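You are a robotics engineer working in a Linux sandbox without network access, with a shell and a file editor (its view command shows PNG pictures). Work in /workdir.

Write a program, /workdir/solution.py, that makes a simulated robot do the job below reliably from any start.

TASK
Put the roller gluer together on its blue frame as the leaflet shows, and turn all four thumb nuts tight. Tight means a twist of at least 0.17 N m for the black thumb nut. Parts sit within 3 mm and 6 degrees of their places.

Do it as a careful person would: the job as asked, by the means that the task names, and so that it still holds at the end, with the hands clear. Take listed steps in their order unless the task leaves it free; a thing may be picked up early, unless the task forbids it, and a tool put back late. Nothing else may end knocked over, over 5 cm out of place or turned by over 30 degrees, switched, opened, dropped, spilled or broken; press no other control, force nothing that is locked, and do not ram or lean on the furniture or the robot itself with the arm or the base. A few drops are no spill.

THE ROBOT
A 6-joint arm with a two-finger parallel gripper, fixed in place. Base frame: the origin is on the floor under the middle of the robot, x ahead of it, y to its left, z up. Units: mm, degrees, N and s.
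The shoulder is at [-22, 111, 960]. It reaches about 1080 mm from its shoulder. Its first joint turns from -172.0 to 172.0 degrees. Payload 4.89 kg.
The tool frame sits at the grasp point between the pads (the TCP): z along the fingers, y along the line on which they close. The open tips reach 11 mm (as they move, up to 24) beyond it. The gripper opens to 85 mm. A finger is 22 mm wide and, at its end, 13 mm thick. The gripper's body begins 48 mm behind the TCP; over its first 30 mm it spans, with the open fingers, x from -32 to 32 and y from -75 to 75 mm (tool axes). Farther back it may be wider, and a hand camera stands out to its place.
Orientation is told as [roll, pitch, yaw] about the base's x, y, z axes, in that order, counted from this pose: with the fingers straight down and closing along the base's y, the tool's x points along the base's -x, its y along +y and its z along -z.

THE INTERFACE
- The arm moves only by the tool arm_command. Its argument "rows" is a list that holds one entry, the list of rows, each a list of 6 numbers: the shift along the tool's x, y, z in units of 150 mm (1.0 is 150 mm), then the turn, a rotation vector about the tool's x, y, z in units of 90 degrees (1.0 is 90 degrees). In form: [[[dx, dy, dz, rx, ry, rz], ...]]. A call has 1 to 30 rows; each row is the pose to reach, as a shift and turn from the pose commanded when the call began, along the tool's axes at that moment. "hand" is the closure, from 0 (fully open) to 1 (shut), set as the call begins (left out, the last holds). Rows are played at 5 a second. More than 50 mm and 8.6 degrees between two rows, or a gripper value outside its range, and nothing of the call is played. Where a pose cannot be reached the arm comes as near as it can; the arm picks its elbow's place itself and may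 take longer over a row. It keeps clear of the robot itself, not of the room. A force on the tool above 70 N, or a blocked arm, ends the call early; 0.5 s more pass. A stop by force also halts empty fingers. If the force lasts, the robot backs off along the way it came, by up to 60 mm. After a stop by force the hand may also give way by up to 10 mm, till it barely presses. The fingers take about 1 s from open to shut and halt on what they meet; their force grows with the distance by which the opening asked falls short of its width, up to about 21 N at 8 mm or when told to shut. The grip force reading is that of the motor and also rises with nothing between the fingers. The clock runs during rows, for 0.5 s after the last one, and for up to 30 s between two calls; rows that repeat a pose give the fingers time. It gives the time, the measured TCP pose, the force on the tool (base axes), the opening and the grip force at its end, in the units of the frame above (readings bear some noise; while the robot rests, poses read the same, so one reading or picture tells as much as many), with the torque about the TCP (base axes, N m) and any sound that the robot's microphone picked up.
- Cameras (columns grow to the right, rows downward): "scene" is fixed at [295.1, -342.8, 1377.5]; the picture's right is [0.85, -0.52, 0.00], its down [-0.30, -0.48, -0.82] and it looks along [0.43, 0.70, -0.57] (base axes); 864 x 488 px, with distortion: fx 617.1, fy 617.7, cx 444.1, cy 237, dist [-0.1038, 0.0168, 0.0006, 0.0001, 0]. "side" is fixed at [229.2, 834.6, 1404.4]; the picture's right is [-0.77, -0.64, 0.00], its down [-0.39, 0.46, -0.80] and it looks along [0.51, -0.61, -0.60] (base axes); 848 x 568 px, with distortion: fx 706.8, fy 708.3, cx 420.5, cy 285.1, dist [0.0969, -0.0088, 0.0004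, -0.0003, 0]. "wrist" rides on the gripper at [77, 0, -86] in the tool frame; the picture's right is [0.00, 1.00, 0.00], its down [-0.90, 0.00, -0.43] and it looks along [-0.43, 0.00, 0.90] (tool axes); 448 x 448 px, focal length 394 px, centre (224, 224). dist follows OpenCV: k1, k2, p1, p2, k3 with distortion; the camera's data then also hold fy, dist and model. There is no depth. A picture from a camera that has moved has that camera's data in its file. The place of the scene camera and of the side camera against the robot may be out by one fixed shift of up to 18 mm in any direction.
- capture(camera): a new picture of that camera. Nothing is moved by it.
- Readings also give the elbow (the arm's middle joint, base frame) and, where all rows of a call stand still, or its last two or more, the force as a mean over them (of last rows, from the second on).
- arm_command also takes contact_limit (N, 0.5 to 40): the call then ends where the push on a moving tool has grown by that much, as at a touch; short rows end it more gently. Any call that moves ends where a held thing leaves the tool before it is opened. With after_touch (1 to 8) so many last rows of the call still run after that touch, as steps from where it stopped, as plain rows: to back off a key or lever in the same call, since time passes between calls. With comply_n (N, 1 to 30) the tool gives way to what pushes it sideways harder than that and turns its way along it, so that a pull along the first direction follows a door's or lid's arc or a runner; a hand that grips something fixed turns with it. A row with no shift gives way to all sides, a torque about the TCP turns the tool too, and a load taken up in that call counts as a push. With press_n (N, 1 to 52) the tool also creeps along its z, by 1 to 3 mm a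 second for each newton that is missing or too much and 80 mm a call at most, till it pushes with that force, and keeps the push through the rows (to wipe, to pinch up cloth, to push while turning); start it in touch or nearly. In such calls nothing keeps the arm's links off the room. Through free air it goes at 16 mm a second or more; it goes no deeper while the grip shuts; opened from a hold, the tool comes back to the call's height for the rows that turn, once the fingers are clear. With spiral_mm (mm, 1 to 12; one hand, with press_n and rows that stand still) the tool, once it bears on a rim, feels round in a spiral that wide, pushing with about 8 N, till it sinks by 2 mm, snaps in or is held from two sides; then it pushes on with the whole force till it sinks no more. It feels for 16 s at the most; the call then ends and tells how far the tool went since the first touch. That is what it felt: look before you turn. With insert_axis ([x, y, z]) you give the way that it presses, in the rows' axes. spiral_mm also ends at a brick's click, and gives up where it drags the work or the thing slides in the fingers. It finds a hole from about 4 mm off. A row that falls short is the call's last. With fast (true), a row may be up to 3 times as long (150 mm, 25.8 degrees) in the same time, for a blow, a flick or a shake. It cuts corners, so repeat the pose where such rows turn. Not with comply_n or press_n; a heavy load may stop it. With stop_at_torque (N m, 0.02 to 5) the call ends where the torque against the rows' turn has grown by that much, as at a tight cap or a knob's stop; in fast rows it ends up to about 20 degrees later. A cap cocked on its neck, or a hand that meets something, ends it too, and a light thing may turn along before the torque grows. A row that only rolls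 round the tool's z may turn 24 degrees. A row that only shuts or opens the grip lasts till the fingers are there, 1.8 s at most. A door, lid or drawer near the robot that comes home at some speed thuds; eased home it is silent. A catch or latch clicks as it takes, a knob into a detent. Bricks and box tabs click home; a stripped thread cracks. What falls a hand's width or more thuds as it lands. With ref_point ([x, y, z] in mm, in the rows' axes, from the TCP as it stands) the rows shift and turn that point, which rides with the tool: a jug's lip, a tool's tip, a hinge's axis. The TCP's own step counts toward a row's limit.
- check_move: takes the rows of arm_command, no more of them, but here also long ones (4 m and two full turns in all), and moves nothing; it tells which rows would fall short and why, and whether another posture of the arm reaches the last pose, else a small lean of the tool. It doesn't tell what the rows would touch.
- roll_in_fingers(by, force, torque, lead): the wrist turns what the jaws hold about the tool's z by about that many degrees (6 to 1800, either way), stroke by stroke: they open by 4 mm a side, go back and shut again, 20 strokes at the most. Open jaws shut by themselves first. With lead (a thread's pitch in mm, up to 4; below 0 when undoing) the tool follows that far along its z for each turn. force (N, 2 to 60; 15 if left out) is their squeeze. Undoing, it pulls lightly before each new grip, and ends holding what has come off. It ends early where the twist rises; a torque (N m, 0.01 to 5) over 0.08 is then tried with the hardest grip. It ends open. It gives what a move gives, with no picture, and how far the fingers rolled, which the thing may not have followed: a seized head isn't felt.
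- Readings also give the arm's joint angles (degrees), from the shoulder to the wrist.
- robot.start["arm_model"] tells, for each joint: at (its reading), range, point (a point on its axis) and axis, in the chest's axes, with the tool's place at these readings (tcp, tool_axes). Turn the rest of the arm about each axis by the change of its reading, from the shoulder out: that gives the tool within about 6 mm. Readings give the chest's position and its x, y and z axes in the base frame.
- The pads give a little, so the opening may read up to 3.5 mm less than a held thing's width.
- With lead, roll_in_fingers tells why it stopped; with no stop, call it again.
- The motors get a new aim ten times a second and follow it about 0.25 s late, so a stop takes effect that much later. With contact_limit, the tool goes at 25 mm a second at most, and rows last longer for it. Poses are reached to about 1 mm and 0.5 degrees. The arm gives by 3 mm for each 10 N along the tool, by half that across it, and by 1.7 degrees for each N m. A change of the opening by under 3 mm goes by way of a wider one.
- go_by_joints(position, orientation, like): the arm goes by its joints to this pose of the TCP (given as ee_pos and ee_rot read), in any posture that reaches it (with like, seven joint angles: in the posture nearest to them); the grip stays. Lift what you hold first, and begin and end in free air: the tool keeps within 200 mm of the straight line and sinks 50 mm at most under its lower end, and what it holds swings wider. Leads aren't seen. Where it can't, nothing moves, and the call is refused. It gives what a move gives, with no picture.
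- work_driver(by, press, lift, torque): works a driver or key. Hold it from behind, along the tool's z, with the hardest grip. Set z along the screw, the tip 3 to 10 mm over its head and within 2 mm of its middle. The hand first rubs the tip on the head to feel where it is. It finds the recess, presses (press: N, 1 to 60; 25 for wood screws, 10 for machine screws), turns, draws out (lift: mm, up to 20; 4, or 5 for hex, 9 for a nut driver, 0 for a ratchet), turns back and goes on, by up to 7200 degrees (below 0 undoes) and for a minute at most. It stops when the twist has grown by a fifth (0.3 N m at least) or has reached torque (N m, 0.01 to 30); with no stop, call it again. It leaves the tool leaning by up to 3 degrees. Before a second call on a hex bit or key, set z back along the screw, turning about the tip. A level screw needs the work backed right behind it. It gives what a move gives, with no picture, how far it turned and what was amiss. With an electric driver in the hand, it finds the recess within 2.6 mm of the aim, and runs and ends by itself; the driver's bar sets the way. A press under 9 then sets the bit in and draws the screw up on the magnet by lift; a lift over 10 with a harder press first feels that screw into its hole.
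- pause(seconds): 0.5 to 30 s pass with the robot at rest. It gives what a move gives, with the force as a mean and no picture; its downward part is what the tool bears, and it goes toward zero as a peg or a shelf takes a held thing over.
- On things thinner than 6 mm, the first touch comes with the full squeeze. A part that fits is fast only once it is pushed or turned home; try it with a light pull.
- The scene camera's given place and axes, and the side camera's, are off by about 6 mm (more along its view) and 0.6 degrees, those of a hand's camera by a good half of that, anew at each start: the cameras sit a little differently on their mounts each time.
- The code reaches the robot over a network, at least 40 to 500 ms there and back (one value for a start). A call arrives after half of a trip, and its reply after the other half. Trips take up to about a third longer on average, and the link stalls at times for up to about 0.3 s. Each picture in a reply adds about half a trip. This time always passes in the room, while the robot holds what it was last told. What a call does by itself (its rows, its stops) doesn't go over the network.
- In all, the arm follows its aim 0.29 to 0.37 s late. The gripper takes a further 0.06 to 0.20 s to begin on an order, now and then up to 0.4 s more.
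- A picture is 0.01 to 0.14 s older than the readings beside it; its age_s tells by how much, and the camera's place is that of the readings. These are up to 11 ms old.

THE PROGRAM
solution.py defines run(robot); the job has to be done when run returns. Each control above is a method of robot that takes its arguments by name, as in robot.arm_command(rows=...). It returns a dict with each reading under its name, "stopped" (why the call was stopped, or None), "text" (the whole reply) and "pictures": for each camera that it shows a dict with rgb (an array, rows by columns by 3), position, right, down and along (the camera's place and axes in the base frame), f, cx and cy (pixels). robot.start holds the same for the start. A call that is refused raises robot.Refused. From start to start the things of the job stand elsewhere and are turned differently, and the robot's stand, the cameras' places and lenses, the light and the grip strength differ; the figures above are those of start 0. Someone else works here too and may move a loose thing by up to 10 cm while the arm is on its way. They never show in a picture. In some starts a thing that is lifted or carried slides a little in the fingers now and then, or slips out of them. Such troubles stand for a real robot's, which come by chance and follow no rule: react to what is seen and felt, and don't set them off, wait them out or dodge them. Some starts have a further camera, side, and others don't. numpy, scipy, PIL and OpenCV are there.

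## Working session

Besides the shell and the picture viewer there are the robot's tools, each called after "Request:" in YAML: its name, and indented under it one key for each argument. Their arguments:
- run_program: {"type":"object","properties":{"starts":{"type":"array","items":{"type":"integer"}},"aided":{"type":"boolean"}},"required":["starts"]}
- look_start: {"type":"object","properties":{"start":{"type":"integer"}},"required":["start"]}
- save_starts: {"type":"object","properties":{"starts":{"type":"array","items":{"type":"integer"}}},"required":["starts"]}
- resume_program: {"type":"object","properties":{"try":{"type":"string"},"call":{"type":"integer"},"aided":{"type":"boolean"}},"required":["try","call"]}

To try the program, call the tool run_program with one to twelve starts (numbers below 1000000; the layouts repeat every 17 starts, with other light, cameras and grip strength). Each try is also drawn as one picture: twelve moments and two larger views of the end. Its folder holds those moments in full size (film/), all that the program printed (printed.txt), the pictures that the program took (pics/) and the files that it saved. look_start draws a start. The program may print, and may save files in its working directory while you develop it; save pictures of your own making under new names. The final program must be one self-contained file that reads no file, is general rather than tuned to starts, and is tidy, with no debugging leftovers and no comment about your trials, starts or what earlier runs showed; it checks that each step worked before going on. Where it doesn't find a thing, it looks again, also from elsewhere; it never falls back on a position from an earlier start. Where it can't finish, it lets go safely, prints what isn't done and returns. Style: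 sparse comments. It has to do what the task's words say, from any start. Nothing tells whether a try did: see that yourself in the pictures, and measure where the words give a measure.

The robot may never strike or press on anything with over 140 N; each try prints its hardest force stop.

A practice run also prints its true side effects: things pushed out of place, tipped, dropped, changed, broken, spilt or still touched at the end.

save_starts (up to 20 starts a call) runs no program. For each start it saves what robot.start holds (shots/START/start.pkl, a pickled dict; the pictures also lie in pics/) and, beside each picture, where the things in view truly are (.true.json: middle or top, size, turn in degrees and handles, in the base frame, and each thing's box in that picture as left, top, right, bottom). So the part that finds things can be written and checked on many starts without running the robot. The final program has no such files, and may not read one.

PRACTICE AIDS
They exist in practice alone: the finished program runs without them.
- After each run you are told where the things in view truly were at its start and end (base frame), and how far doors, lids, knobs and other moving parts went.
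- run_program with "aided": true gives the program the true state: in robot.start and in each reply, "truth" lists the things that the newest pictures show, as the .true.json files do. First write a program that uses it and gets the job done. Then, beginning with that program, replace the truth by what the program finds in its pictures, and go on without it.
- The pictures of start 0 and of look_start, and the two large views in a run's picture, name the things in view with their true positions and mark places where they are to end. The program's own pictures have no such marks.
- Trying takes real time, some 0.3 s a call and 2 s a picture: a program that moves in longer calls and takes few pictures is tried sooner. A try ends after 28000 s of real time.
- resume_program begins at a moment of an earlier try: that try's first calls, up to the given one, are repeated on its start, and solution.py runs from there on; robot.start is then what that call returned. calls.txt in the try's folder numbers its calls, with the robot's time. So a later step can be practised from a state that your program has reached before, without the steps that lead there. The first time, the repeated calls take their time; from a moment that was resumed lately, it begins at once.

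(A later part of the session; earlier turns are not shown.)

```bash
cd /workdir && cat src/a_geom.py src/b_model.py src/c_arm.py
```

```text
import collections
import copy
import functools
import itertools
import math

import cv2
import numpy as np
from scipy import ndimage
from scipy.spatial.transform import Rotation

X, Y, Z = np.eye(3)
DOWN = np.diag([-1.0, 1.0, -1.0])


# ---------------------------------------------------------------- poses

def turn(axis, degrees):
    return Rotation.from_rotvec(np.asarray(axis, float) * degrees, degrees=True).as_matrix()


def pose(p=(0, 0, 0), R=None):
    T = np.eye(4)
    T[:3, 3] = p
    if R is not None:
        T[:3, :3] = R
    return T


def flat(x, y, z, yaw=0.0):
    return pose((x, y, z), turn(Z, yaw))


def inv(T):
    return pose(-T[:3, :3].T @ T[:3, 3], T[:3, :3].T)


def apply(T, points):
    return np.asarray(points, float) @ T[:3, :3].T + T[:3, 3]


def shifted(T, by):
    return pose(T[:3, 3] + by, T[:3, :3])


def nudged(T, d):
    """T shifted by d[:3] and turned about its own origin by d[3:] degrees, in the outer axes."""
    return pose(T[:3, 3] + d[:3], turn(d[3:], 1) @ T[:3, :3])


def rotvec(R):
    return Rotation.from_matrix(R).as_rotvec(degrees=True)


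def norm(v):
    return math.hypot(*v)


def cross(a, b):
    return np.array([a[1] * b[2] - a[2] * b[1], a[2] * b[0] - a[0] * b[2], a[0] * b[1] - a[1] * b[0]])


def unit(v):
    return np.asarray(v, float) / max(norm(v), 1e-12)


def angle(a, b):
    return math.degrees(math.acos(np.clip(unit(a) @ unit(b), -1, 1)))


def yaw_of(v):
    return math.degrees(math.atan2(v[1], v[0]))


def gap(A, B):
    return norm(A[:3, 3] - B[:3, 3]), norm(rotvec(A[:3, :3] @ B[:3, :3].T))


# ---------------------------------------------------------------- solids

class Box:
    def __init__(self, centre, size, paint=None):
        self.c, self.h, self.paint = np.array(centre, float), np.array(size, float) / 2, paint

    def distance(self, p):
        q = np.abs(p - self.c) - self.h
        return np.linalg.norm(np.maximum(q, 0), axis=-1) + np.minimum(q.max(-1), 0)

    def span(self, o, d):
        middle, half = (self.c[:, None] - o) / d, self.h[:, None] / np.abs(d)
        return (middle - half).max(0), (middle + half).min(0)

    def edges(self, step):
        for k in range(3):
            n = max(2, round(2 * self.h[k] / step))
            for i in (-1, 1):
                for j in (-1, 1):
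                    p = np.tile(np.roll([0.0, i, j], k), (n, 1))
                    p[:, k] = (np.arange(n) + 0.5) * 2 / n - 1
                    yield self.c + p * self.h, np.tile(np.eye(3)[k], (n, 1))

    def outline(self, eye, step):
        return []

    def skin(self, step):
        axes = [np.linspace(-1, 1, max(2, math.ceil(2 * h / step) + 1)) for h in self.h]
        g = np.stack(np.meshgrid(*axes), -1).reshape(-1, 3)
        return self.c + g[np.abs(g).max(1) > 0.999] * self.h


class Cyl:
    def __init__(self, centre, axis, diameter, length, paint=None):
        self.c, self.k, self.r, self.l, self.paint = np.array(centre, float), axis, diameter / 2, length / 2, paint
        self.a, self.u, self.v = np.roll(np.eye(3), -axis, 0)

    def distance(self, p):
        p = p - self.c
        a, b = np.hypot(p @ self.u, p @ self.v) - self.r, np.abs(p[..., self.k]) - self.l
        return np.hypot(np.maximum(a, 0), np.maximum(b, 0)) + np.minimum(np.maximum(a, b), 0)

    def span(self, o, d):
        (oa, ou, ov), (da, du, dv) = ([w[(self.k + i) % 3] for i in range(3)] for w in (o - self.c[:, None], d))
        a, b = du * du + dv * dv, ou * du + ov * dv
        root = a * self.r ** 2 - (ou * dv - ov * du) ** 2
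        s, middle, half = np.sqrt(np.maximum(root, 0)), -oa / da, self.l / np.abs(da)
        return np.maximum((-b - s) / a, middle - half), np.where(root > 0, np.minimum((s - b) / a, middle + half), -1e9)

    def ring(self, step):
        t = np.linspace(0, 2 * np.pi, max(12, round(2 * np.pi * self.r / step)), endpoint=False)[:, None] + 0.1
        return np.cos(t) * self.u + np.sin(t) * self.v

    def edges(self, step):
        out = self.ring(step)
        for end in (-1, 1):
            yield self.c + end * self.l * self.a + self.r * out, np.cross(self.a, out)

    def outline(self, eye, step):
        e = eye - self.c
        e = e - (e @ self.a) * self.a
        if norm(e) < 1.2 * self.r:
            return []
        n = max(2, round(2 * self.l / step))
        line = self.c + ((np.arange(n) + 0.5) * 2 / n - 1)[:, None] * self.l * self.a
        cos = self.r / norm(e)
        side = np.cross(self.a, unit(e)) * math.sqrt(1 - cos * cos)
        return [(line + self.r * (cos * unit(e) + s * side), np.tile(self.a, (n, 1))) for s in (-1, 1)]

    def skin(self, step):
        out = self.ring(step)
        along = np.linspace(-self.l, self.l, max(2, math.ceil(2 * self.l / step) + 1))
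        rings = [(t, self.r) for t in along] + [(t, r) for t in along[[0, -1]] for r in np.arange(self.r - step, 0, -step)]
        return self.c + np.concatenate([t * self.a + r * out for t, r in rings])


class Shape:
    """A union of boxes and cylinders, less some cuts."""

    def __init__(self, solids, cuts=(), step=2.0):
        self.solids, self.cuts, self.step = solids, cuts, step
        found = [(p, t, np.full(len(p), i if i < len(solids) else 0))
                 for i, s in enumerate([*solids, *cuts]) for p, t in s.edges(step)]
        p, t, owner = map(np.concatenate, zip(*found))
        u = np.cross(t, np.where(np.abs(t[:, 2:]) > 0.9, X, Z))
        u = np.where(np.abs(t[:, :1]) + np.abs(t[:, 2:]) < 1e-6, X, u)
        u /= np.linalg.norm(u, axis=1, keepdims=True)
        v = np.cross(t, u)
        filled = sum(self.distance(p + 0.4 * (math.cos(a) * u + math.sin(a) * v)) < 0
                     for a in (np.arange(8) + 0.5) * np.pi / 4)
        crease = filled % 4 != 0
        self.points, self.tangents, self.owner = p[crease], t[crease], owner[crease]
        skin = np.concatenate([s.skin(4.0) for s in solids])
        self.skin = skin[self.distance(skin) < 0.005]
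        self.lo, self.hi = self.skin.min(0), self.skin.max(0)
        self.radius = float(np.linalg.norm(self.skin, axis=1).max())
        self.bounds = Box((self.lo + self.hi) / 2, self.hi - self.lo + 1)
        self.corners = np.stack(np.meshgrid(*zip(self.lo, self.hi)), -1).reshape(-1, 3)

    def distance(self, p):
        d = np.min([s.distance(p) for s in self.solids], 0)
        for cut in self.cuts:
            d = np.maximum(d, -cut.distance(p))
        return d

    def cast(self, o, d):
        """Where rays o + t d first meet the shape (inf for a miss), and which solid they meet."""
        shape = np.broadcast_shapes(o.shape, d.shape)
        o, d = (np.broadcast_to(w, shape).reshape(-1, 3).T.copy() for w in (o, np.where(np.abs(d) < 1e-7, 1e-7, d)))
        depth, which = np.full(d.shape[1], np.inf), np.zeros(d.shape[1], int)
        near, far = self.bounds.span(o, d)
        close = np.flatnonzero(near < far)
        if len(close):
            o, d, hits = o[:, close], d[:, close], []
            holes = [cut.span(o, d) for cut in self.cuts]
            for solid in self.solids:
                near, far = solid.span(o, d)
                for a, b in holes:
                    near = np.where((a <= near + 1e-6) & (b > near), b, near)
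                hits.append(np.where((near < far - 1e-6) & (far > 0), near, np.inf))
            depth[close], which[close] = np.min(hits, 0), np.argmin(hits, 0)
        return depth.reshape(shape[:-1]), which.reshape(shape[:-1])

    def hides(self, eye, p, slack=0.7):
        d = p - eye
        length = np.sqrt(np.einsum("ij,ij->i", d, d))
        return self.cast(eye, d / length[:, None])[0] < length - slack

    def seen_edges(self, eye):
        found = [(self.points, self.tangents, self.owner)]
        for i, solid in enumerate(self.solids):
            found += [(p, t, np.full(len(p), i)) for p, t in solid.outline(eye, self.step)]
        p, t, owner = map(np.concatenate, zip(*found))
        seen = ~self.hides(eye, p) & (self.distance(p) > -0.2)
        return p[seen], t[seen], owner[seen]


# ---------------------------------------------------------------- the kit

BENCH = 740.0
POST_STUDS = ((52, 19.5), (-52, -19.5))
FEED_STUDS = ((26, -68), (26, -123))


def frame_shape():
    solids = [Box((0, 0, 5.15), (147.2, 88.2, 10.3), "blue"), Box((10.3, -89.7, 5.15), (58.3, 95.2, 10.3), "blue"),
              Box((11, -92.85, 31.8), (45.3, 79.2, 53.5), "blue")]
    for i in (-1, 1):
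        solids += [Box((52 * i, 0, 14.3), (11.6, 30, 18.6), "blue"), Box((24.8 * i, 0, 10.8), (2.1, 38.3, 11.7), "blue"),
                   Box((0, 37.8 * i, 10.8), (28.2, 2.1, 11.7), "blue")]
        for j in (-1, 1):
            solids += [Box((52 * i, 19.5 * j, 55.1), (10.8, 12.7, 100.3), "blue"), Cyl((67 * i, 36 * j, 11), 2, 6.8, 3, "pale")]
    solids += [Cyl((x, y, 114.65), 2, 5.85, 29.3, "pale") for x, y in POST_STUDS]
    solids += [Cyl((x, y, 68.3), 2, 5.85, 36.6, "pale") for x, y in FEED_STUDS]
    return Shape(solids, step=3.0)


def cradle_shape():
    walls = [Box((52 * i, 0, 18.5), (12, 109, 37), "wood") for i in (-1, 1)]
    return Shape([Box((0, 0, 2.8), (116, 109, 5.6), "wood"), *walls],
                 [Box((52 * i, 28 * j, 34), (12.02, 12.4, 6.02)) for i in (-1, 1) for j in (-1, 1)], step=3.0)


def bearing_shape(height, paint, notches):
    flanges = [Box((8.1 * i, 0, 0), (3, 34, height), paint) for i in (-1, 1)]
    cuts = [cut for k in notches for cut in (Cyl((0, 0, height / 2 * k), 0, 10.4, 19.22),
                                             Box((0, 0, (height / 2 + 0.49) * k), (19.22, 10.4, 1)))]
    return Shape([Box((0, 0, 0), (13.2, 24, height), paint), *flanges], cuts, step=1.5)


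def roller_shape(diameter, length, paint, handwheel):
    solids = [Cyl((0, 0, 0), 0, diameter, length, paint), Cyl((0, 0, 0), 0, 16, 82, "pale")]
    if handwheel:
        return Shape(solids + [Cyl((9, 0, 0), 0, 10, 144, "pale"), Cyl((84, 0, 0), 0, 41.6, 11.4, "black")])
    return Shape(solids + [Cyl((0, 0, 0), 0, 10, 126, "pale")])


def holes(places, diameter, depth, z=0):
    return [Cyl((x, y, z), 2, diameter, depth + 0.02) for x, y in places]


def tip_reach(width):
    """How far the finger tips stand beyond the TCP."""
    return np.sqrt(57.15 ** 2 - (np.minimum(width, 86) / 2 - 4.9) ** 2) - 32.5


@functools.lru_cache(None)
def hand_shape(width, whole=True):
    tip, y = tip_reach(width), width / 2
    solids = []
    for i in (-1, 1):
        solids += [Box((0, i * (y + 3.3), tip - 19), (22, 6.6, 38)), Box((0, i * (y + 10), tip - 23), (15, 7, 46)),
                   Box((0, i * (y + 17), tip - 52), (27, 28, 19)), Box((0, i * (y + 7), tip - 48), (39, 13, 18))]
    if whole:
        solids += [Box((0, i * 56, -64), (27, 38, 62)) for i in (-1, 1)]
        solids += [Box((0, 0, -66), (40, 2 * max(y + 8, 38), 36)), Cyl((0, 0, -66), 2, 64, 36), Cyl((0, 0, -163), 2, 78, 158),
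                   Box((79.5, 0, -101.5), (33, 26, 41)), Box((-42, 0, -101.5), (22, 40, 35))]
    return Shape(solids, step=10.0)


class Kind:
    """A sort of part. A grip is (middle, closing axis, width, half size of the patch that the pads can bear on)."""

    def __init__(self, name, count, shape, grips, same, rests, spin=None):
        self.name, self.count, self.shape, self.grips, self.spin = name, count, shape, grips, spin
        self.paint = shape.solids[0].paint
        self.same = [np.eye(3)] + [turn(axis, 180) for axis in same]
        self.rests = [np.eye(3)] + [turn(axis, degrees) for axis, degrees in rests]
        body = shape.solids[0].skin(4.0) if spin is X else shape.skin
        self.radius = math.sqrt(np.ptp(body[:, 0]) * np.ptp(body[:, 1]) / math.pi)

    def resting(self, R, x, y):
        return pose((x, y, -(self.shape.skin @ R[2]).min()), R)


def bearing(name, height, paint, notches):
    grips = [((0, 0, 0), X, 19.2, (0, 17, height / 2)), ((0, 0, 0), Y, 34, (9.6, 0, height / 2))]
    both = len(notches) == 2
    return Kind(name, 2, bearing_shape(height, paint, notches), grips, [Z, X, Y] if both else [Z],
                [(X, 90), (Y, 90)] + ([] if both else [(X, 180)]))


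def roller(name, diameter, length, paint, handwheel):
    grips = [((0, 0, 0), Y, diameter, (length / 2, 0, 0)), ((0, 0, diameter / 4 + 4), X, length, (0, 8, diameter / 4 - 4.5))]
    grips += [((x, 0, 0), Y, 16, (8, 0, 0)) for x in (length / 2 + 14, -length / 2 - 14)]
    return Kind(name, 1, roller_shape(diameter, length, paint, handwheel), grips, [] if handwheel else [Z], [], spin=X)


FRAME, CRADLE = frame_shape(), cradle_shape()
LOWER = bearing("brass lower bearing", 21, "brass", [1])
MIDDLE = bearing("white middle bearing", 41, "pale", [-1, 1])
TOP = bearing("red top bearing", 21, "red", [-1])
GLUE_ROLLER = roller("brass glue roller", 47.6, 17.4, "brass", True)
PRESS_ROLLER = roller("green press roller", 32, 44, "green", False)
PAN = Kind("orange glue pan", 1, Shape([Box((0, 0, 0), (43.6, 69.6, 24), "orange")], [Box((0, 0, 1.3), (38.4, 64.4, 21.42))]),
           [((0, 0, 0), Y, 70, (22, 0, 12)), ((0, 0, 0), X, 44, (0, 35, 12))], [Z], [(X, 180), (Y, 90), (X, 90)])
BRIDGE = Kind("silver bridge plate", 1,
              Shape([Box((0, 0, -9), (128, 58, 8), "pale"), Box((0, 0, 3), (39, 11.6, 20), "pale")], holes(POST_STUDS, 7.6, 8, -9)),
              [((0, 0, 4), Y, 11.6, (19.5, 0, 9)), ((0, 0, -9), Y, 58, (64, 0, 4))], [Z], [(X, 142), (X, 180)])
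FEED = Kind("cream feed plate", 1, Shape([Box((0, 0, 0), (58, 102, 10), "pale")], holes(((17, -36), (17, 19)), 7.5, 10)),
            [((0, 0, 0), X, 58, (0, 51, 5))], [], [(Y, 180)])
BAR = Kind("purple guide bar", 1, Shape([Box((0, 0, 0), (18, 80, 14), "purple")], holes(((0, -27.5), (0, 27.5)), 7.5, 14)),
           [((0, 0, 0), X, 18, (0, 40, 7)), ((0, 0, 0), Z, 14, (9, 40, 0)), ((0, 0, 0), Y, 80, (9, 0, 7))], [Z, X, Y], [(Y, 90)])
BUFFER = Kind("yellow rubber buffer", 2, Shape([Cyl((0, 0, 0), 2, 18, 10, "yellow")], holes([(0, 0)], 7.1, 10), step=1.0),
              [((0, 0, 0), Y, 18, (0, 0, 5))], [X], [(X, 90)], spin=Z)
NUT = Kind("black thumb nut", 4,
           Shape([Cyl((0, 0, 2.1), 2, 23.3, 11.8, "black"), Cyl((0, 0, -5), 2, 13.5, 6, "black")], holes([(0, 0)], 6.1, 16), step=1.0),
           [((0, 0, 2.1), Y, 23.3, (0, 0, 5.9))], [], [(X, 180), (X, 90)], spin=Z)
KINDS = [PRESS_ROLLER, GLUE_ROLLER, PAN, BAR, TOP, BUFFER, LOWER, BRIDGE, FEED, MIDDLE, NUT]


# The leaflet's steps: the part, its place, how far above that it first meets the frame, and how far it may slide down by itself.
Step = collections.namedtuple("Step", "kind goal entry slide", defaults=(0,))
HOVER = 6
STEPS = [Step(PAN, flat(0, 0, 23), 6, 4),
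         *(Step(LOWER, flat(x, 0, 34.5), 83, 28) for x in (-52, 52)),
         Step(GLUE_ROLLER, flat(0, 0, 45), 67),
         *(Step(MIDDLE, flat(x, 0, 65.5), 62) for x in (-52, 52)),
         Step(PRESS_ROLLER, flat(0, 0, 86), 26),
         *(Step(TOP, flat(x, 0, 96.5), 21) for x in (-52, 52)),
         Step(BRIDGE, flat(0, 0, 120), 23),
         *(Step(BUFFER, flat(x, y, 120), 15) for x, y in POST_STUDS),
         *(Step(NUT, flat(x, y, 133), 5) for x, y in POST_STUDS),
         Step(FEED, flat(9, -87, 64), 28.5),
         Step(BAR, flat(26, -95.5, 76), 18.5),
         *(Step(NUT, flat(x, y, 91), 4.5) for x, y in FEED_STUDS)]


class Thing:
    def __init__(self, shape, T, kind=None):
        self.shape, self.T, self.kind = shape, T, kind
        self.fitted, self.shunned, self.cached = False, [], (None, None)

    def relief(self):
        """The lowest corner of the thing's outline in plan, and its heights from there in cells of 1 mm."""
        if self.cached[0] is not self.T:
            plan = apply(self.T, self.shape.skin)[:, :2]
            lo, hi = np.floor(plan.min(0)).astype(int) - 1, np.ceil(plan.max(0)).astype(int) + 2
            above = np.stack(np.meshgrid(np.arange(lo[0], hi[0]), np.arange(lo[1], hi[1]), [500], indexing="ij"), -1)[:, :, 0]
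            depth = self.shape.cast(apply(inv(self.T), above), -self.T[2, :3])[0]
            self.cached = self.T, (lo, np.maximum(500 - depth, 0))
        return self.cached[1]

    def hides(self, eye, p):
        back = inv(self.T)
        return self.shape.hides(apply(back, eye), apply(back, p))


# ---------------------------------------------------------------- the arm

UPPER_ARM, FOREARM, SIDE_OFFSET, WRIST_LINK, HAND_LENGTH = 425.0, 392.0, 134.0, 100.0, 242.0


def closure(width):
    return float(np.clip(1 - width / 85, 0, 1))


class Arm:
    """Poses are told in the working axes, into which origin takes the base frame."""

    def __init__(self, robot):
        self.robot, start = robot, robot.start
        self.origin, self.mount, self.offsets, self.view = flat(0, 0, -BENCH), GIVEN_MOUNT.copy(), [], None
        first_joint = np.array(start["arm_model"]["point"][0]) @ np.array(start["chest axes"])
        self.shoulder = apply(self.origin, start["chest position"] + first_joint)
        self.note(start)

    def note(self, reply):
        self.reading = pose(reply["ee_pos"], Rotation.from_euler("xyz", reply["ee_rot"], degrees=True).as_matrix() @ DOWN)
        self.width, self.force = reply["grip_width"], self.origin[:3, :3] @ reply["contact_force"]
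        self.stopped, self.text = reply.get("stopped"), reply["text"]

    @property
    def tool(self):
        return self.origin @ shifted(self.reading, np.median(self.offsets, 0) if self.offsets else 0)

    def rebase(self, F):
        self.origin, self.shoulder = inv(F) @ self.origin, apply(inv(F), self.shoulder)

    def look(self):
        view = View(self.robot.capture(camera="wrist")["pictures"]["wrist"], self.origin, self.mount, self.width)
        self.offsets.append((inv(self.origin) @ view.tool - self.reading)[:3, 3])
        self.view = view
        return view

    def would_show(self, T, points, others):
        view = copy.copy(self.view)
        view.tool = T
        return view.shows(points, others, border=12).mean()

    def links(self, p, z):
        """For a TCP and tool axis: the arm plane's normal, the last link's direction, and the forearm's end."""
        wrist = p - HAND_LENGTH * z - self.shoulder
        bearing = math.atan2(wrist[1], wrist[0]) - math.asin(SIDE_OFFSET / max(norm(wrist[:2]), SIDE_OFFSET))
        side = np.array([-math.sin(bearing), math.cos(bearing), 0])
        out = unit(cross(z, side))
        return side, out, wrist - WRIST_LINK * out - SIDE_OFFSET * side

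    def roll(self, T):
        out = self.links(T[:3, 3], T[:3, 2])[1]
        return math.degrees(math.atan2(T[:3, 0] @ cross(out, T[:3, 2]), -T[:3, 0] @ out))

    def rolled(self, p, z, roll):
        out = self.links(p, z)[1]
        x = turn(z, roll) @ -out
        return pose(p, np.column_stack([x, cross(z, x), z]))

    def slack(self, T):
        return UPPER_ARM + FOREARM - norm(self.links(T[:3, 3], T[:3, 2])[2])

    def reaches(self, T, spare=1.5):
        side, _, end = self.links(T[:3, 3], T[:3, 2])
        return (norm(end) < UPPER_ARM + FOREARM - spare and end @ cross(side, Z) > 170
                and T[2, 2] < -0.3 and abs(self.roll(T)) < 165)

    def within_reach(self, T):
        return shifted(T, 1.15 * max(1.5 - self.slack(T), 0) * unit((self.shoulder - T[:3, 3]) * (1, 1, 0)))

    def bones(self, T):
        """Points along the middle of the forearm and wrist."""
        side, out, end = self.links(T[:3, 3], T[:3, 2])
        length = min(norm(end), UPPER_ARM + FOREARM)
        ahead = (UPPER_ARM ** 2 - FOREARM ** 2 + length ** 2) / (2 * length)
        elbow = unit(end) * ahead + cross(unit(end), side) * math.sqrt(max(UPPER_ARM ** 2 - ahead ** 2, 0))
        knee = end + SIDE_OFFSET * side
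        return self.shoulder + np.concatenate([np.linspace(elbow, end, 13)[5:-1], np.linspace(end - 20 * side, knee, 5),
                                               np.linspace(knee - 10 * out, knee + WRIST_LINK * out, 4)])

    def line(self, A, B, step, swing=7.0):
        """Poses from A to B on a straight line, rolling the way that the last joint allows."""
        r0, r1 = self.roll(A), self.roll(B)
        if gap(A, B)[1] < 3:
            r1 = r0 + (r1 - r0 + 180) % 360 - 180
        n = max(1, math.ceil(max(norm(B[:3, 3] - A[:3, 3]) / step, gap(A, B)[1] / swing, abs(r1 - r0) / swing)))
        while True:
            poses = [self.rolled(A[:3, 3] + (B - A)[:3, 3] * t, unit(A[:3, 2] + (B - A)[:3, 2] * t), r0 + (r1 - r0) * t)
                     for t in np.arange(1, n + 1) / n]
            if all(gap(a, b)[1] < 8.2 for a, b in zip([A] + poses, poses)) or n > 150:
                return poses
            n += 1 + n // 5

    def play(self, poses, **options):
        """Runs through the poses; False if something ended that early."""
        origin = self.tool
        for i in range(0, len(poses), 30):
            steps = [inv(origin) @ T for T in poses[i:i + 30]]
            rows = [[float(v) for v in np.r_[D[:3, 3] / 150, rotvec(D[:3, :3]) / 90]] for D in steps]
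            self.note(self.robot.arm_command(rows=[rows], **options))
            if self.stopped or "out of reach" in self.text:
                return False
            origin = poses[i + len(rows) - 1]
        return True

    def through(self, path, step, **options):
        """Follows a path in rows of about this length; where it repeats a pose, so do the rows."""
        rows, last, before = [], self.tool, self.tool
        for corner in path:
            if corner is before:
                rows, last = rows + [corner], corner
                continue
            for T in self.line(before, corner, step / 3, 2.7):
                if gap(last, T)[0] > step or gap(last, T)[1] > 8:
                    rows, last = rows + [before], before
                before = T
            before = corner
        return self.play(rows + path[-1:], **options)

    def move(self, T, step=30.0, rest=1, **options):
        return self.play(self.line(self.tool, T, step) + [T] * rest, **options)

    def align(self, T):
        """Comes to T exactly. The arm ignores very small steps, so each correction goes by way of a pose a little off."""
        for _ in range(4):
            if not self.play([nudged(T, np.array([0, 0, 4.5, 0, 0, 1.4])), T, T], contact_limit=5):
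                return False
            if norm((T - self.tool)[:2, 3]) < 0.33 and gap(T, self.tool)[1] < 0.3:
                break
        return True

    def feel(self, press, radius):
        """Presses straight down and circles until what is held sinks in."""
        axis = [float(v) for v in -self.tool[2, :3]]
        self.note(self.robot.arm_command(rows=[[[0.0] * 6] * 2], press_n=press, spiral_mm=radius, insert_axis=axis))

    def grip(self, width):
        self.play([self.tool] * 2, hand=closure(width))
```

```bash
cd /workdir && cat src/d_vision.py src/e_world.py
```

```text
# ---------------------------------------------------------------- seeing

GIVEN_MOUNT = pose((76.8, 0, -86.13), turn((-19.98, -19.98, 88.39), 1))
BENCH_GREEN = np.array([104.0, 122.0, 98.0])
# Each paint's weight, its mean redness, yellowness and brightness, and the lower triangle of its scatter.
PALETTE = [
    ("bench", 0.9, (-3.4, 3.7, 55.2), (1.1, 0.1, 0.8, -0.1, 0.0, 2.0)),
    ("bench", 11.1, (-4.2, 3.9, 59.3), (1.0, 0.0, 0.6, 0.0, 0.2, 1.3)),
    ("blue", 2.9, (-3.3, -6.3, 59.4), (1.7, 1.9, 1.0, 0.6, 0.2, 1.8)),
    ("blue", 1.1, (-6.6, -9.6, 54.4), (1.4, 1.5, 1.5, -0.1, -0.3, 1.8)),
    ("wood", 1.0, (9.2, 14.8, 54.7), (2.4, 1.4, 1.2, 0.7, 0.0, 1.9)),
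    ("wood", 3.0, (10.8, 15.0, 60.8), (1.6, 1.6, 1.2, -0.8, 0.2, 1.5)),
    ("pale", 0.4, (1.3, 4.5, 59.8), (1.5, 1.2, 1.5, 0.4, -1.1, 2.3)),
    ("pale", 0.4, (1.9, 5.5, 65.2), (1.2, 1.3, 1.4, -0.1, 0.3, 1.0)),
    ("pale", 0.2, (0.3, 1.7, 65.8), (0.9, 1.1, 1.6, -0.3, -0.2, 1.2)),
    ("black", 1.0, (1.7, 3.0, 55.0), (1.3, 0.4, 1.1, 1.5, -0.6, 2.7)),
    ("brass", 0.2, (1.6, 10.5, 64.7), (1.9, 4.0, 4.4, -1.0, -0.2, 1.2)),
    ("brass", 0.3, (5.5, 22.4, 53.1), (3.5, 2.3, 3.8, 1.0, -0.4, 1.8)),
    ("brass", 0.5, (11.1, 27.0, 59.1), (2.7, 2.8, 1.9, -1.7, 0.3, 2.2)),
    ("yellow", 0.3, (8.7, 30.6, 57.1), (2.6, 2.7, 2.6, -1.2, 0.8, 2.5)),
    ("yellow", 0.7, (4.8, 25.0, 63.5), (2.7, 4.3, 2.2, -0.4, 0.1, 0.9)),
    ("orange", 1.0, (22.1, 24.6, 58.7), (5.3, 5.0, 2.6, -1.1, -0.8, 2.7)),
    ("red", 1.0, (30.3, 17.7, 58.3), (6.0, 3.0, 1.0, -0.6, -2.4, 3.3)),
    ("green", 1.0, (-17.8, 10.6, 57.2), (2.5, -0.6, 1.0, 0.1, 0.0, 2.3)),
    ("purple", 1.0, (10.0, -9.7, 59.6), (2.0, -1.2, 1.7, 0.8, 2.0, 2.4)),
]
PAINTS = list(dict.fromkeys(paint for paint, *_ in PALETTE))


def sample(image, uv, how=cv2.INTER_LINEAR):
    flat_uv = uv.reshape(len(uv), -1, 2).astype(np.float32)
    found = cv2.remap(image, flat_uv[..., 0], flat_uv[..., 1], how, borderMode=cv2.BORDER_REPLICATE)
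    return found.reshape(uv.shape[:-1] + image.shape[2:])


class View:
    """A picture, balanced on the bench's green. A hand camera's view follows later changes to its mount."""

    def __init__(self, picture, origin, mount=None, width=85.0):
        self.f = np.array([picture["f"], picture.get("fy", picture["f"])])
        self.centre = np.array([picture["cx"], picture["cy"]]) - 0.5
        rgb = picture["rgb"]
        if "dist" in picture:
            K = np.array([[self.f[0], 0, self.centre[0]], [0, self.f[1], self.centre[1]], [0, 0, 1]])
            rgb = cv2.undistort(rgb, K, np.array(picture["dist"], float))
        rgb = cv2.GaussianBlur(rgb.astype(np.float32), (0, 0), 0.6)
        r, g, b = np.log(rgb + 2).transpose(2, 0, 1)
        greenish = (g - r > 0.08) & (g - b > 0.02) & (g - r < 0.6)
        self.rgb = rgb * (BENCH_GREEN / np.median(rgb[greenish], 0) if greenish.sum() > 500 else 1)
        self.rgb = self.rgb.astype(np.float32)
        self.size = np.array(rgb.shape[1::-1])
        axes = np.column_stack([picture[k] for k in ("right", "down", "along")])
        self.tool = origin @ pose(picture["position"], Rotation.from_matrix(axes).as_matrix()) @ inv(GIVEN_MOUNT)
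        self.mount = GIVEN_MOUNT if mount is None else mount
        self.fingers = None if mount is None else hand_shape(round(width), False)

    @property
    def T(self):
        return self.tool @ self.mount

    @property
    def eye(self):
        return self.T[:3, 3]

    def likeness(self):
        """For each paint and pixel, from 0 to 1, how well the paint could explain the pixel."""
        r, g, b = np.clip(self.rgb, 0, 255).reshape(-1, 3).T
        total = r + g + b + 60
        colour = np.array([100 * (r - g) / total, 100 * ((r + g) / 2 - b) / total, 10 * np.log(total)])
        density = np.zeros((len(PAINTS), len(r)), np.float32)
        for paint, weight, mean, lower in PALETTE:
            L = np.zeros((3, 3), np.float32)
            L[np.tril_indices(3)] = lower
            z = np.linalg.inv(L) @ (colour - np.float32(mean)[:, None])
            density[PAINTS.index(paint)] += weight * (1 + (z * z).sum(0) / 6) ** -4.5 / L.diagonal().prod()
        return (density / (0.8 * density + 0.2 * density.sum(0) + 1e-6)).reshape(-1, *self.rgb.shape[:2])

    def project(self, p):
        q = apply(inv(self.T), p)
        return q[..., :2] / np.maximum(q[..., 2:], 1) * self.f + self.centre

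    def rays(self, uv):
        d = np.concatenate([(uv - self.centre) / self.f, np.ones_like(uv[..., :1])], -1) @ self.T[:3, :3].T
        return d / np.linalg.norm(d, axis=-1, keepdims=True)

    def at_height(self, uv, z):
        d = self.rays(np.asarray(uv, float))
        return self.eye + d * (z - self.eye[2]) / np.minimum(d[..., 2:], -0.05)

    def shows(self, p, others=(), border=3):
        uv = self.project(p)
        shown = ((uv > border) & (uv < self.size - 1 - border)).all(1)
        if not shown.any():
            return shown
        eye, middle = self.eye, p[shown].mean(0)
        way, spread = unit(middle - eye), np.linalg.norm(p[shown] - middle, axis=1).max()
        for thing in [Thing(self.fingers, self.tool), *others] if self.fingers else others:
            to = thing.T[:3, 3] - eye
            if to @ to - (to @ way) ** 2 < (thing.shape.radius + spread) ** 2 and shown.any():
                shown[shown] = ~thing.hides(eye, p[shown])
        return shown

    def nearest_edges(self, uv, n, reach):
        """For each pixel, the way along n to the likeliest edge within reach, and that edge's contrast."""
        step = 0.25 if reach < 3 else 0.5
        half = round(0.75 / step + 0.1)
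        s = np.arange(-reach - 1, reach + 1.01, step)
        line, along = uv[:, None] + s[:, None] * n[:, None], (n[:, ::-1] * [1, -1])[:, None]
        profile = sum(sample(self.rgb, line + k * along, cv2.INTER_CUBIC) for k in (-1, 0, 1)) / 3
        g, s = np.linalg.norm(profile[:, 2 * half:] - profile[:, :-2 * half], axis=2), s[half:-half]
        a, b, c = g[:, :-2], g[:, 1:-1], g[:, 2:]
        peaks = b * (b >= a) * (b >= c)
        i, j = np.arange(len(g)), (np.minimum(peaks, 40) ** 0.5 * np.exp(-(s[1:-1] / reach) ** 2)).argmax(1)
        a, b, c = a[i, j], b[i, j], c[i, j]
        return s[j + 1] + step * np.clip(0.5 * (a - c) / np.minimum(a - 2 * b + c, -1e-6), -1, 1), peaks[i, j]


class Edges:
    """How far a shape's edges lie from those in a view, and how that changes with its pose and the camera's."""

    def __init__(self, view, shape, T, reach, others=()):
        p, t, _ = shape.seen_edges(apply(inv(T), view.eye))
        p, t = apply(T, p), t @ T[:3, :3].T
        uv = view.project(p)
        along = view.project(p + t) - uv
        length = np.linalg.norm(along, axis=1)
        keep = view.shows(p, others) & (length > 0.35 * view.f[0] / norm(T[:3, 3] - view.eye))
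        p, uv, n = p[keep], uv[keep], (along[keep] / length[keep, None])[:, ::-1] * [1, -1]
        self.count = len(p)
        self.off, contrast = view.nearest_edges(uv, n, reach) if len(p) else np.zeros((2, 0))
        self.weight = np.clip(contrast / 30, 0, 1) ** 2 * (contrast > 7)
        self.found = int(((contrast > 9) & (np.abs(self.off) < 1.2)).sum())
        q = apply(inv(view.T), p)
        g = np.column_stack([n, -(n * q[:, :2]).sum(1) / q[:, 2]]) * view.f[0] / q[:, 2:]
        outer = g @ view.T[:3, :3].T
        self.by_pose = np.column_stack([outer, np.radians(np.cross(p - T[:3, 3], outer))])
        self.by_camera = -np.column_stack([g, np.radians(np.cross(q, g))])


def solve(J, off, weight, scale, prior, drift):
    """A robust least-squares step; prior is the information that pulls the earlier drift back."""
    step = np.zeros(J.shape[1])
    for _ in range(5):
        w = weight / (1 + ((off - J @ step) / scale) ** 2)
        step = np.linalg.solve(J.T @ (J * w[:, None]) + prior, J.T @ (w * off) - prior @ drift)
    return step


def leeway(shift, swing, axes=np.eye(3)):
    """How far a pose may be out, along and about the given axes."""
    return np.kron(np.eye(2), axes) * np.r_[np.broadcast_to(shift, 3), np.broadcast_to(swing, 3)]


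def refine(shape, T, views, spread, others=(), reaches=(4, 3, 2, 1.5)):
    """Fits a pose to edges; also returns how many edge points were found and how many looked for."""
    prior, drift = np.linalg.inv(spread @ spread.T + 1e-4 * np.eye(6)), np.zeros(6)
    for reach in reaches:
        seen = [Edges(view, shape, T, reach, others) for view in views]
        J, off, weight = (np.concatenate([getattr(e, k) for e in seen]) for k in ("by_pose", "off", "weight"))
        step = solve(J, off, weight, max(0.4, reach / 4), prior, drift)
        T, drift = nudged(T, step), drift + step
    return T, sum(e.found for e in seen), sum(e.count for e in seen)


def calibrate(mount, F, views, reaches):
    """Corrects the camera's mount in place, from views of the frame; returns the frame's pose and the share of edges found."""
    prior = np.diag(np.array([9, 9, 9, 0.01, 0.01, 9, 5, 5, 5, 1, 1, 1]) ** -2.0)
    for reach in reaches:
        seen = [Edges(view, FRAME, F, reach) for view in views]
        J, K, off, weight = (np.concatenate([getattr(e, k) for e in seen]) for k in ("by_pose", "by_camera", "off", "weight"))
        step = solve(np.hstack([J, K]), off, weight, max(0.4, reach / 4), prior, np.zeros(12))
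        F = nudged(F, step[:6])
        mount[:] = mount @ pose(step[6:9], turn(step[9:], 1))
    return F, sum(e.found for e in seen) / max(sum(e.count for e in seen), 1)


class Stencil:
    """The points of a shape that a view shows, with a halo round them, to score nearby poses by colour."""

    def __init__(self, view, shape, T, others=(), cells=26):
        self.view = view
        uv = np.clip(view.project(apply(T, shape.corners)), -100, view.size + 100)
        pitch = max(1.0, math.sqrt(np.prod(np.ptp(uv, axis=0))) / cells)
        halo = max(4.5, 1.5 * pitch)
        axes = [np.arange(a - halo, b + halo, pitch) for a, b in zip(uv.min(0), uv.max(0))]
        o, d = apply(inv(T), view.eye), view.rays(np.stack(np.meshgrid(*axes), -1)) @ T[:3, :3]
        depth, solid = shape.cast(o, d)
        away, nearest = ndimage.distance_transform_edt(~np.isfinite(depth), return_indices=True)
        depth, solid = depth[tuple(nearest)], solid[tuple(nearest)]
        keep = ((away == 0) | (away * pitch >= 2) & (away * pitch <= halo)) & np.isfinite(depth)
        points, inside, solid = o + d[keep] * depth[keep, None], away[keep] == 0, solid[keep]
        shown = view.shows(apply(T, points), others, border=1)
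        self.share = (shown & inside).sum() / max(inside.sum(), 1)
        self.points, self.inside = points[shown], inside[shown]
        self.paints = np.array([PAINTS.index(s.paint) for s in shape.solids])[solid[shown]]
        self.weights = np.where(self.inside, 1 / max(self.inside.sum(), 1), -1 / max((~self.inside).sum(), 1))

    def values(self, poses, paints):
        view, M = self.view, (inv(self.view.T) @ poses).astype(np.float32)
        x, y, z = (M[:, :3, :3] @ self.points.T.astype(np.float32) + M[:, :3, 3:]).transpose(1, 0, 2)
        u, v = (np.clip((w / z * float(view.f[i]) + float(view.centre[i] + 0.5)).astype(int), 0, view.size[i] - 1)
                for i, w in enumerate((x, y)))
        return view.likeness.take((paints * view.size[1] + v) * view.size[0] + u)

    def score(self, poses):
        return self.values(poses, self.paints) @ self.weights

    def ground(self, T, others):
        """For each point of the halo, whether it shows the bench or a known thing."""
        halo = apply(T, self.points[~self.inside])
        known = ~self.view.shows(self.view.eye + 3 * (halo - self.view.eye), others, border=0)
        return known | (self.values(T[None], 0)[0, ~self.inside] > 0.3)


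def scattered(T, d):
    poses = np.tile(T, (len(d), 1, 1))
    poses[:, :3, :3] = Rotation.from_rotvec(d[:, 3:], degrees=True).as_matrix() @ T[:3, :3]
    poses[:, :3, 3] += d[:, :3]
    return poses


def colour_score(stencils, poses):
    return sum(s.share * s.score(poses) for s in stencils) / max(sum(s.share for s in stencils), 0.3)


def search(shape, T, views, spread, others=(), rounds=3):
    """Fits a pose by colour, from further off than edges allow."""
    rng = np.random.default_rng(0)
    for _ in range(rounds):
        stencils = [Stencil(view, shape, T, others) for view in views]
        mean, width = np.zeros(spread.shape[1]), 1.0
        for _ in range(3):
            d = mean + width * rng.normal(size=(90, len(mean)))
            d[0] = mean
            scores = colour_score(stencils, scattered(T, d @ spread.T))
            best = d[np.argsort(-scores)[:10]]
            mean, width = best.mean(0), best.std(0) + 0.15 * width
        T, spread = nudged(T, spread @ mean), 0.5 * spread
    return T, scores.max()


def scan(shape, view, poses, reach, others=()):
    """Slides each pose about by up to reach, and returns them with their scores, best first."""
    steps = np.linspace(-reach, reach, 9)
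    d = np.array([(x, y, 0, 0, 0, 0) for x in steps for y in steps])
    found = []
    for T in poses:
        moved = scattered(T, d)
        scores = colour_score([Stencil(view, shape, T, others, cells=20)], moved)
        found.append((scores.max(), moved[scores.argmax()]))
    return sorted(found, key=lambda item: -item[0])


def blobs(view, paint, radius, height):
    """Places at this height where the view shows a patch of the paint of about this radius, each with its contrast."""
    small = [cv2.resize(view.likeness[PAINTS.index(p)], None, fx=0.25, fy=0.25, interpolation=cv2.INTER_AREA)
             for p in (paint, "bench", "blue", "wood")]
    r = 0.25 * radius * view.f[0] / norm(view.at_height(view.centre, height) - view.eye)
    response = cv2.GaussianBlur(small[0], (0, 0), 0.6 * r) - cv2.GaussianBlur(small[0], (0, 0), 1.5 * r)
    response *= 0.2 + cv2.GaussianBlur(np.minimum(sum(small[1:]), 1), (0, 0), 1.5 * r)
    v, u = np.nonzero((response == ndimage.maximum_filter(response, 2 * round(r / 2) + 3)) & (response > 0.06))
    return list(zip(response[v, u], view.at_height(np.column_stack([u, v]) * 4 + 1.5, height)))


# ---------------------------------------------------------------- the bench, in the frame's axes

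ON_BENCH = leeway((3, 3, 0), (0, 0, 5))
MAP_CORNER, MAP_SIZE, COARSE = np.array([-520, -340]), np.array([1000, 840]), 4


def lookup(grid, p):
    i = np.clip(np.rint(p[..., :2] - MAP_CORNER).astype(int), 0, MAP_SIZE - 1)
    return grid[i[..., 0], i[..., 1]]


def grown(grid, by):
    return cv2.dilate(grid, cv2.getStructuringElement(cv2.MORPH_ELLIPSE, (2 * by + 1, 2 * by + 1)))


def levelled(kind, T):
    """The same pose of a round part, spun on its axis so that its y is level."""
    if kind.spin is None or abs(T[2, :3] @ kind.spin) > 0.999:
        return T
    axis = T[:3, :3] @ kind.spin
    y = unit(np.cross(Z, axis))
    return pose(T[:3, 3], np.column_stack([axis, y, np.cross(axis, y)] if kind.spin is X else [np.cross(y, axis), y, axis]))


def rested(kind, T):
    """The pose made level if the part lies nearly flat on the bench."""
    if kind.spin is not X:
        up = np.eye(3)[np.abs(T[2, :3]).argmax()] * np.sign(T[2, :3])
        flat_pose = kind.resting(turn(unit(cross(T[:3, :3] @ up, Z)), angle(T[:3, :3] @ up, Z)) @ T[:3, :3], *T[:2, 3])
        if gap(T, flat_pose)[0] < 3 and gap(T, flat_pose)[1] < 8:
            T = flat_pose
    return levelled(kind, T)


def apart(a, b):
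    return b.shape.distance(apply(inv(b.T) @ a.T, a.shape.skin)).min()


def possible(thing, others):
    """Whether a thing could lie there: borne by something, and sunk into nothing."""
    near = [other for other in others if norm((other.T - thing.T)[:3, 3]) < other.shape.radius + thing.shape.radius + 5]
    return -3.5 < min([apply(thing.T, thing.shape.skin)[:, 2].min()] + [apart(thing, other) for other in near]) < 4


class Sighting:
    """A pose of a part fitted to views, and how well it fits."""

    def __init__(self, kind, T, views, spread, others, reaches=(4, 3, 2, 1.5)):
        views = [view for view in views if view.shows(apply(T, kind.shape.skin[::7]), others).mean() > 0.15]
        self.T, self.colour, self.edges, self.evidence, self.share, self.ground = T, 0, 0, -1e9, 0, 0
        if not views:
            return
        T, found, count = refine(kind.shape, T, views, spread, others, reaches)
        self.T, self.edges, self.evidence = T, found / max(count, 20), found - 1.8 * (count - found)
        stencils = [Stencil(view, kind.shape, T, others) for view in views]
        self.colour, self.share = colour_score(stencils, T[None])[0], max(s.share for s in stencils)
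        self.ground = np.concatenate([s.ground(T, others) for s in stencils] + [[0]]).mean()

    @property
    def merit(self):
        return self.colour + self.edges + min(self.ground, 0.6) / 2

    @property
    def sound(self):
        return self.colour > 0.35 and self.edges > 0.55 and self.merit > 1.5 or self.colour > 0.1 and self.edges > 0.88


class Bench:
    def __init__(self):
        self.things, self.lost = [Thing(FRAME, np.eye(4))], []
        axes = [np.arange(a, a + n, COARSE) for a, n in zip(MAP_CORNER, MAP_SIZE)]
        self.cells = np.stack(np.meshgrid(*axes, [0], indexing="ij"), -1)[:, :, 0].astype(float)
        self.bare, self.covered = np.zeros((2, *self.cells.shape[:2]), bool)

    def others(self, *things):
        return [thing for thing in self.things if thing not in things]

    def loose(self, kind=None):
        return [thing for thing in self.things if thing.kind and not thing.fitted and kind in (None, thing.kind)]

    def missing(self):
        return [kind for kind in KINDS for _ in range(kind.count - sum(thing.kind is kind for thing in self.things))]

    def lose(self, thing):
        self.things.remove(thing)
        self.lost.append(thing.T[:3, 3])

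    def pinned(self, thing):
        """Whether another loose part lies over this one."""
        above = cv2.erode(self.heights([other for other in self.loose() if other is not thing], False), np.ones((3, 3)))
        p = apply(thing.T, thing.shape.skin)
        return (lookup(above, p) - p[:, 2]).max() > 8

    def chart(self, view):
        """Notes where the view shows bare bench, and where something that is not known."""
        cells = self.cells.reshape(-1, 3)
        shown = np.flatnonzero(view.shows(cells, self.things))
        u, v = np.rint(view.project(cells[shown])).astype(int).T
        bare = view.likeness[0, v, u] > 0.5
        self.bare.flat[shown[bare]] = self.covered.flat[shown[~bare]] = True

    def unknown(self):
        """Coarse heights for what is not modelled: low clutter anywhere, and the leaflets that lean back behind the work."""
        clutter = cv2.morphologyEx((self.covered & ~self.bare).astype(np.uint8), cv2.MORPH_OPEN, np.ones((3, 3)))
        behind = self.cells[..., 1]
        bare = cv2.morphologyEx(self.bare.astype(np.uint8), cv2.MORPH_OPEN, np.ones((3, 3))) > 0
        foot = ndimage.grey_closing(np.where(bare, behind, -1e3).max(1), 21)
        known = (foot > 200) & ((behind > foot[:, None]) & (clutter > 0)).any(1)
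        usual = np.median(foot[known]) if known.any() else 1e3
        foot = np.where(known, foot, np.maximum(foot, usual))
        return np.maximum(18 * clutter, np.clip(1.8 * (behind - foot[:, None]), 0, 290)).astype(np.float32)

    def heights(self, things, unknown=True):
        grid = np.repeat(np.repeat(self.unknown(), COARSE, 0), COARSE, 1) if unknown else np.zeros(MAP_SIZE, np.float32)
        for thing in things:
            lo, patch = thing.relief()
            i, j = lo - MAP_CORNER
            if min(i, j) >= 0:
                window = grid[i:i + patch.shape[0], j:j + patch.shape[1]]
                np.maximum(window, patch[:window.shape[0], :window.shape[1]], out=window)
        return grid

    def guesses(self, kind, place, view, others, tumbled):
        poses = []
        for rest in kind.rests if tumbled else kind.rests[:1]:
            upright = abs(rest[2, 2]) > 0.9
            for yaw in range(0, 360 if kind is GLUE_ROLLER or not upright else 1 if kind.spin is Z else 180, 15):
                T = kind.resting(turn(Z, yaw) @ rest, 0, 0)
                poses.append(pose(view.at_height(view.project(place), T[2, 3]), T[:3, :3]))
        return scan(kind.shape, view, poses, 0.6 * kind.radius, others)

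    def identify(self, kind, guesses, views, others, tumbled):
        """The best fit that can be had from these guesses."""
        shape, (top, T) = kind.shape, guesses[0]
        views = sorted(views, key=lambda v: norm(v.eye - T[:3, 3]) / (0.01 + v.shows(apply(T, shape.skin[::7]), others).mean() ** 2))[:3]
        found = []
        for score, T in guesses[:10 if tumbled else 4]:
            if score < 0.6 * top or found and max(s.merit for s in found) > 1.95 and not tumbled:
                break
            found.append(Sighting(kind, search(shape, T, views, ON_BENCH, others, 1)[0], views, ON_BENCH, others))
            if tumbled or kind.spin is X:
                ray = np.r_[unit(views[0].eye - T[:3, 3]) * 12, 0, 0, 0]
                spread = np.column_stack([leeway(3, (0, 10, 6) if kind.spin is X else 12, T[:3, :3]), ray])
                T = search(shape, nudged(T, ray), views, spread, others, 4)[0]
                found.append(Sighting(kind, T, views, spread / 2, others))
        best = max(found, key=lambda s: s.merit)
        flips = [turn(axis, 180) for axis in ((X, Y, Z) if tumbled else (Z,) if kind is FEED else ())]
        rivals = [Sighting(kind, best.T @ pose(R=R), views, leeway((2, 2, 1), 1), others)
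                  for R in flips if not any(np.allclose(R, S) for S in kind.same)]
        return max([best] + [s for s in rivals if s.colour > best.colour - 0.1], key=lambda s: s.evidence)

    def find(self, kind, views, tumbled=False, but=None):
        """Yields sightings of parts of this kind that are not yet known, the likeliest first."""
        def new(p, view):
            alike = [t for t in self.others(but)[1:] if any(s.paint == kind.paint for s in t.shape.solids)]
            return view.shows(p + [(0, 0, 0), (5, 0, 0), (-5, 0, 0), (0, 5, 0), (0, -5, 0)], alike).mean() > 0.5

        height, leads = kind.resting(np.eye(3), 0, 0)[2, 3], []
        spots = sorted(((*spot, view) for view in views for spot in blobs(view, kind.paint, kind.radius, height)), key=lambda s: -s[0])
        for contrast, p, view in spots:
            if len(leads) < 12 and contrast > 0.25 * spots[0][0] and sum(norm(p - q) < 20 for _, q, _ in leads) < 2 and new(p, view):
                leads.append((self.guesses(kind, p, view, self.others(but), tumbled), p, view))
        for guesses, p, view in sorted(leads, key=lambda lead: -lead[0][0][0])[:2 * kind.count + 3]:
            if guesses[0][0] > 0.2 and new(p, view):
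                seen = self.identify(kind, guesses, views, self.others(but), tumbled)
                if seen.sound and possible(Thing(kind.shape, seen.T), self.others(but)):
                    yield seen

    def find_cradle(self, views):
        guesses = [scan(CRADLE, view, [flat(p[0], p[1], 0, yaw) for yaw in range(0, 180, 15)], 24, self.things)[0]
                   for view in views for contrast, p in blobs(view, "wood", 60, 20) if contrast > 0.15 and norm(p) < 320]
        if guesses:
            T, score = search(CRADLE, max(guesses, key=lambda guess: guess[0])[1], views, leeway((8, 8, 0), (0, 0, 5)), self.things)
            if score > 0.3:
                self.things.append(Thing(CRADLE, refine(CRADLE, T, views, ON_BENCH, self.things)[0]))

    def stock(self, views, tumbled=False):
        """Adds the parts that the views show, up to the number in the kit."""
        for kind in KINDS:
            missing, found = self.missing().count(kind), []
            for seen in self.find(kind, views, tumbled) if missing else ():
                found.append((seen.merit, Thing(kind.shape, rested(kind, seen.T), kind)))
                self.things.append(found[-1][1])
                if sum(merit > 1.9 for merit, _ in found) >= missing:
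                    break
            for _, thing in sorted(found, key=lambda item: -item[0])[missing:]:
                self.things.remove(thing)

    def follow(self, thing, views, free=False):
        """Fits a known part anew to these views; False if they do not show it there."""
        kind, others = thing.kind, self.others(thing)
        free = free or kind.spin is X or abs(apply(thing.T, thing.shape.skin)[:, 2].min()) > 0.01
        spread = leeway(2, 2) if free else ON_BENCH
        seen = Sighting(kind, thing.T, views, spread, others)
        if not seen.sound or seen.merit < 1.8:
            rival = Sighting(kind, search(thing.shape, thing.T, views, 2 * spread, others)[0], views, spread, others)
            seen = max(seen, rival, key=lambda s: s.merit)
        if seen.sound:
            thing.T = rested(kind, seen.T)
        return seen.sound
```

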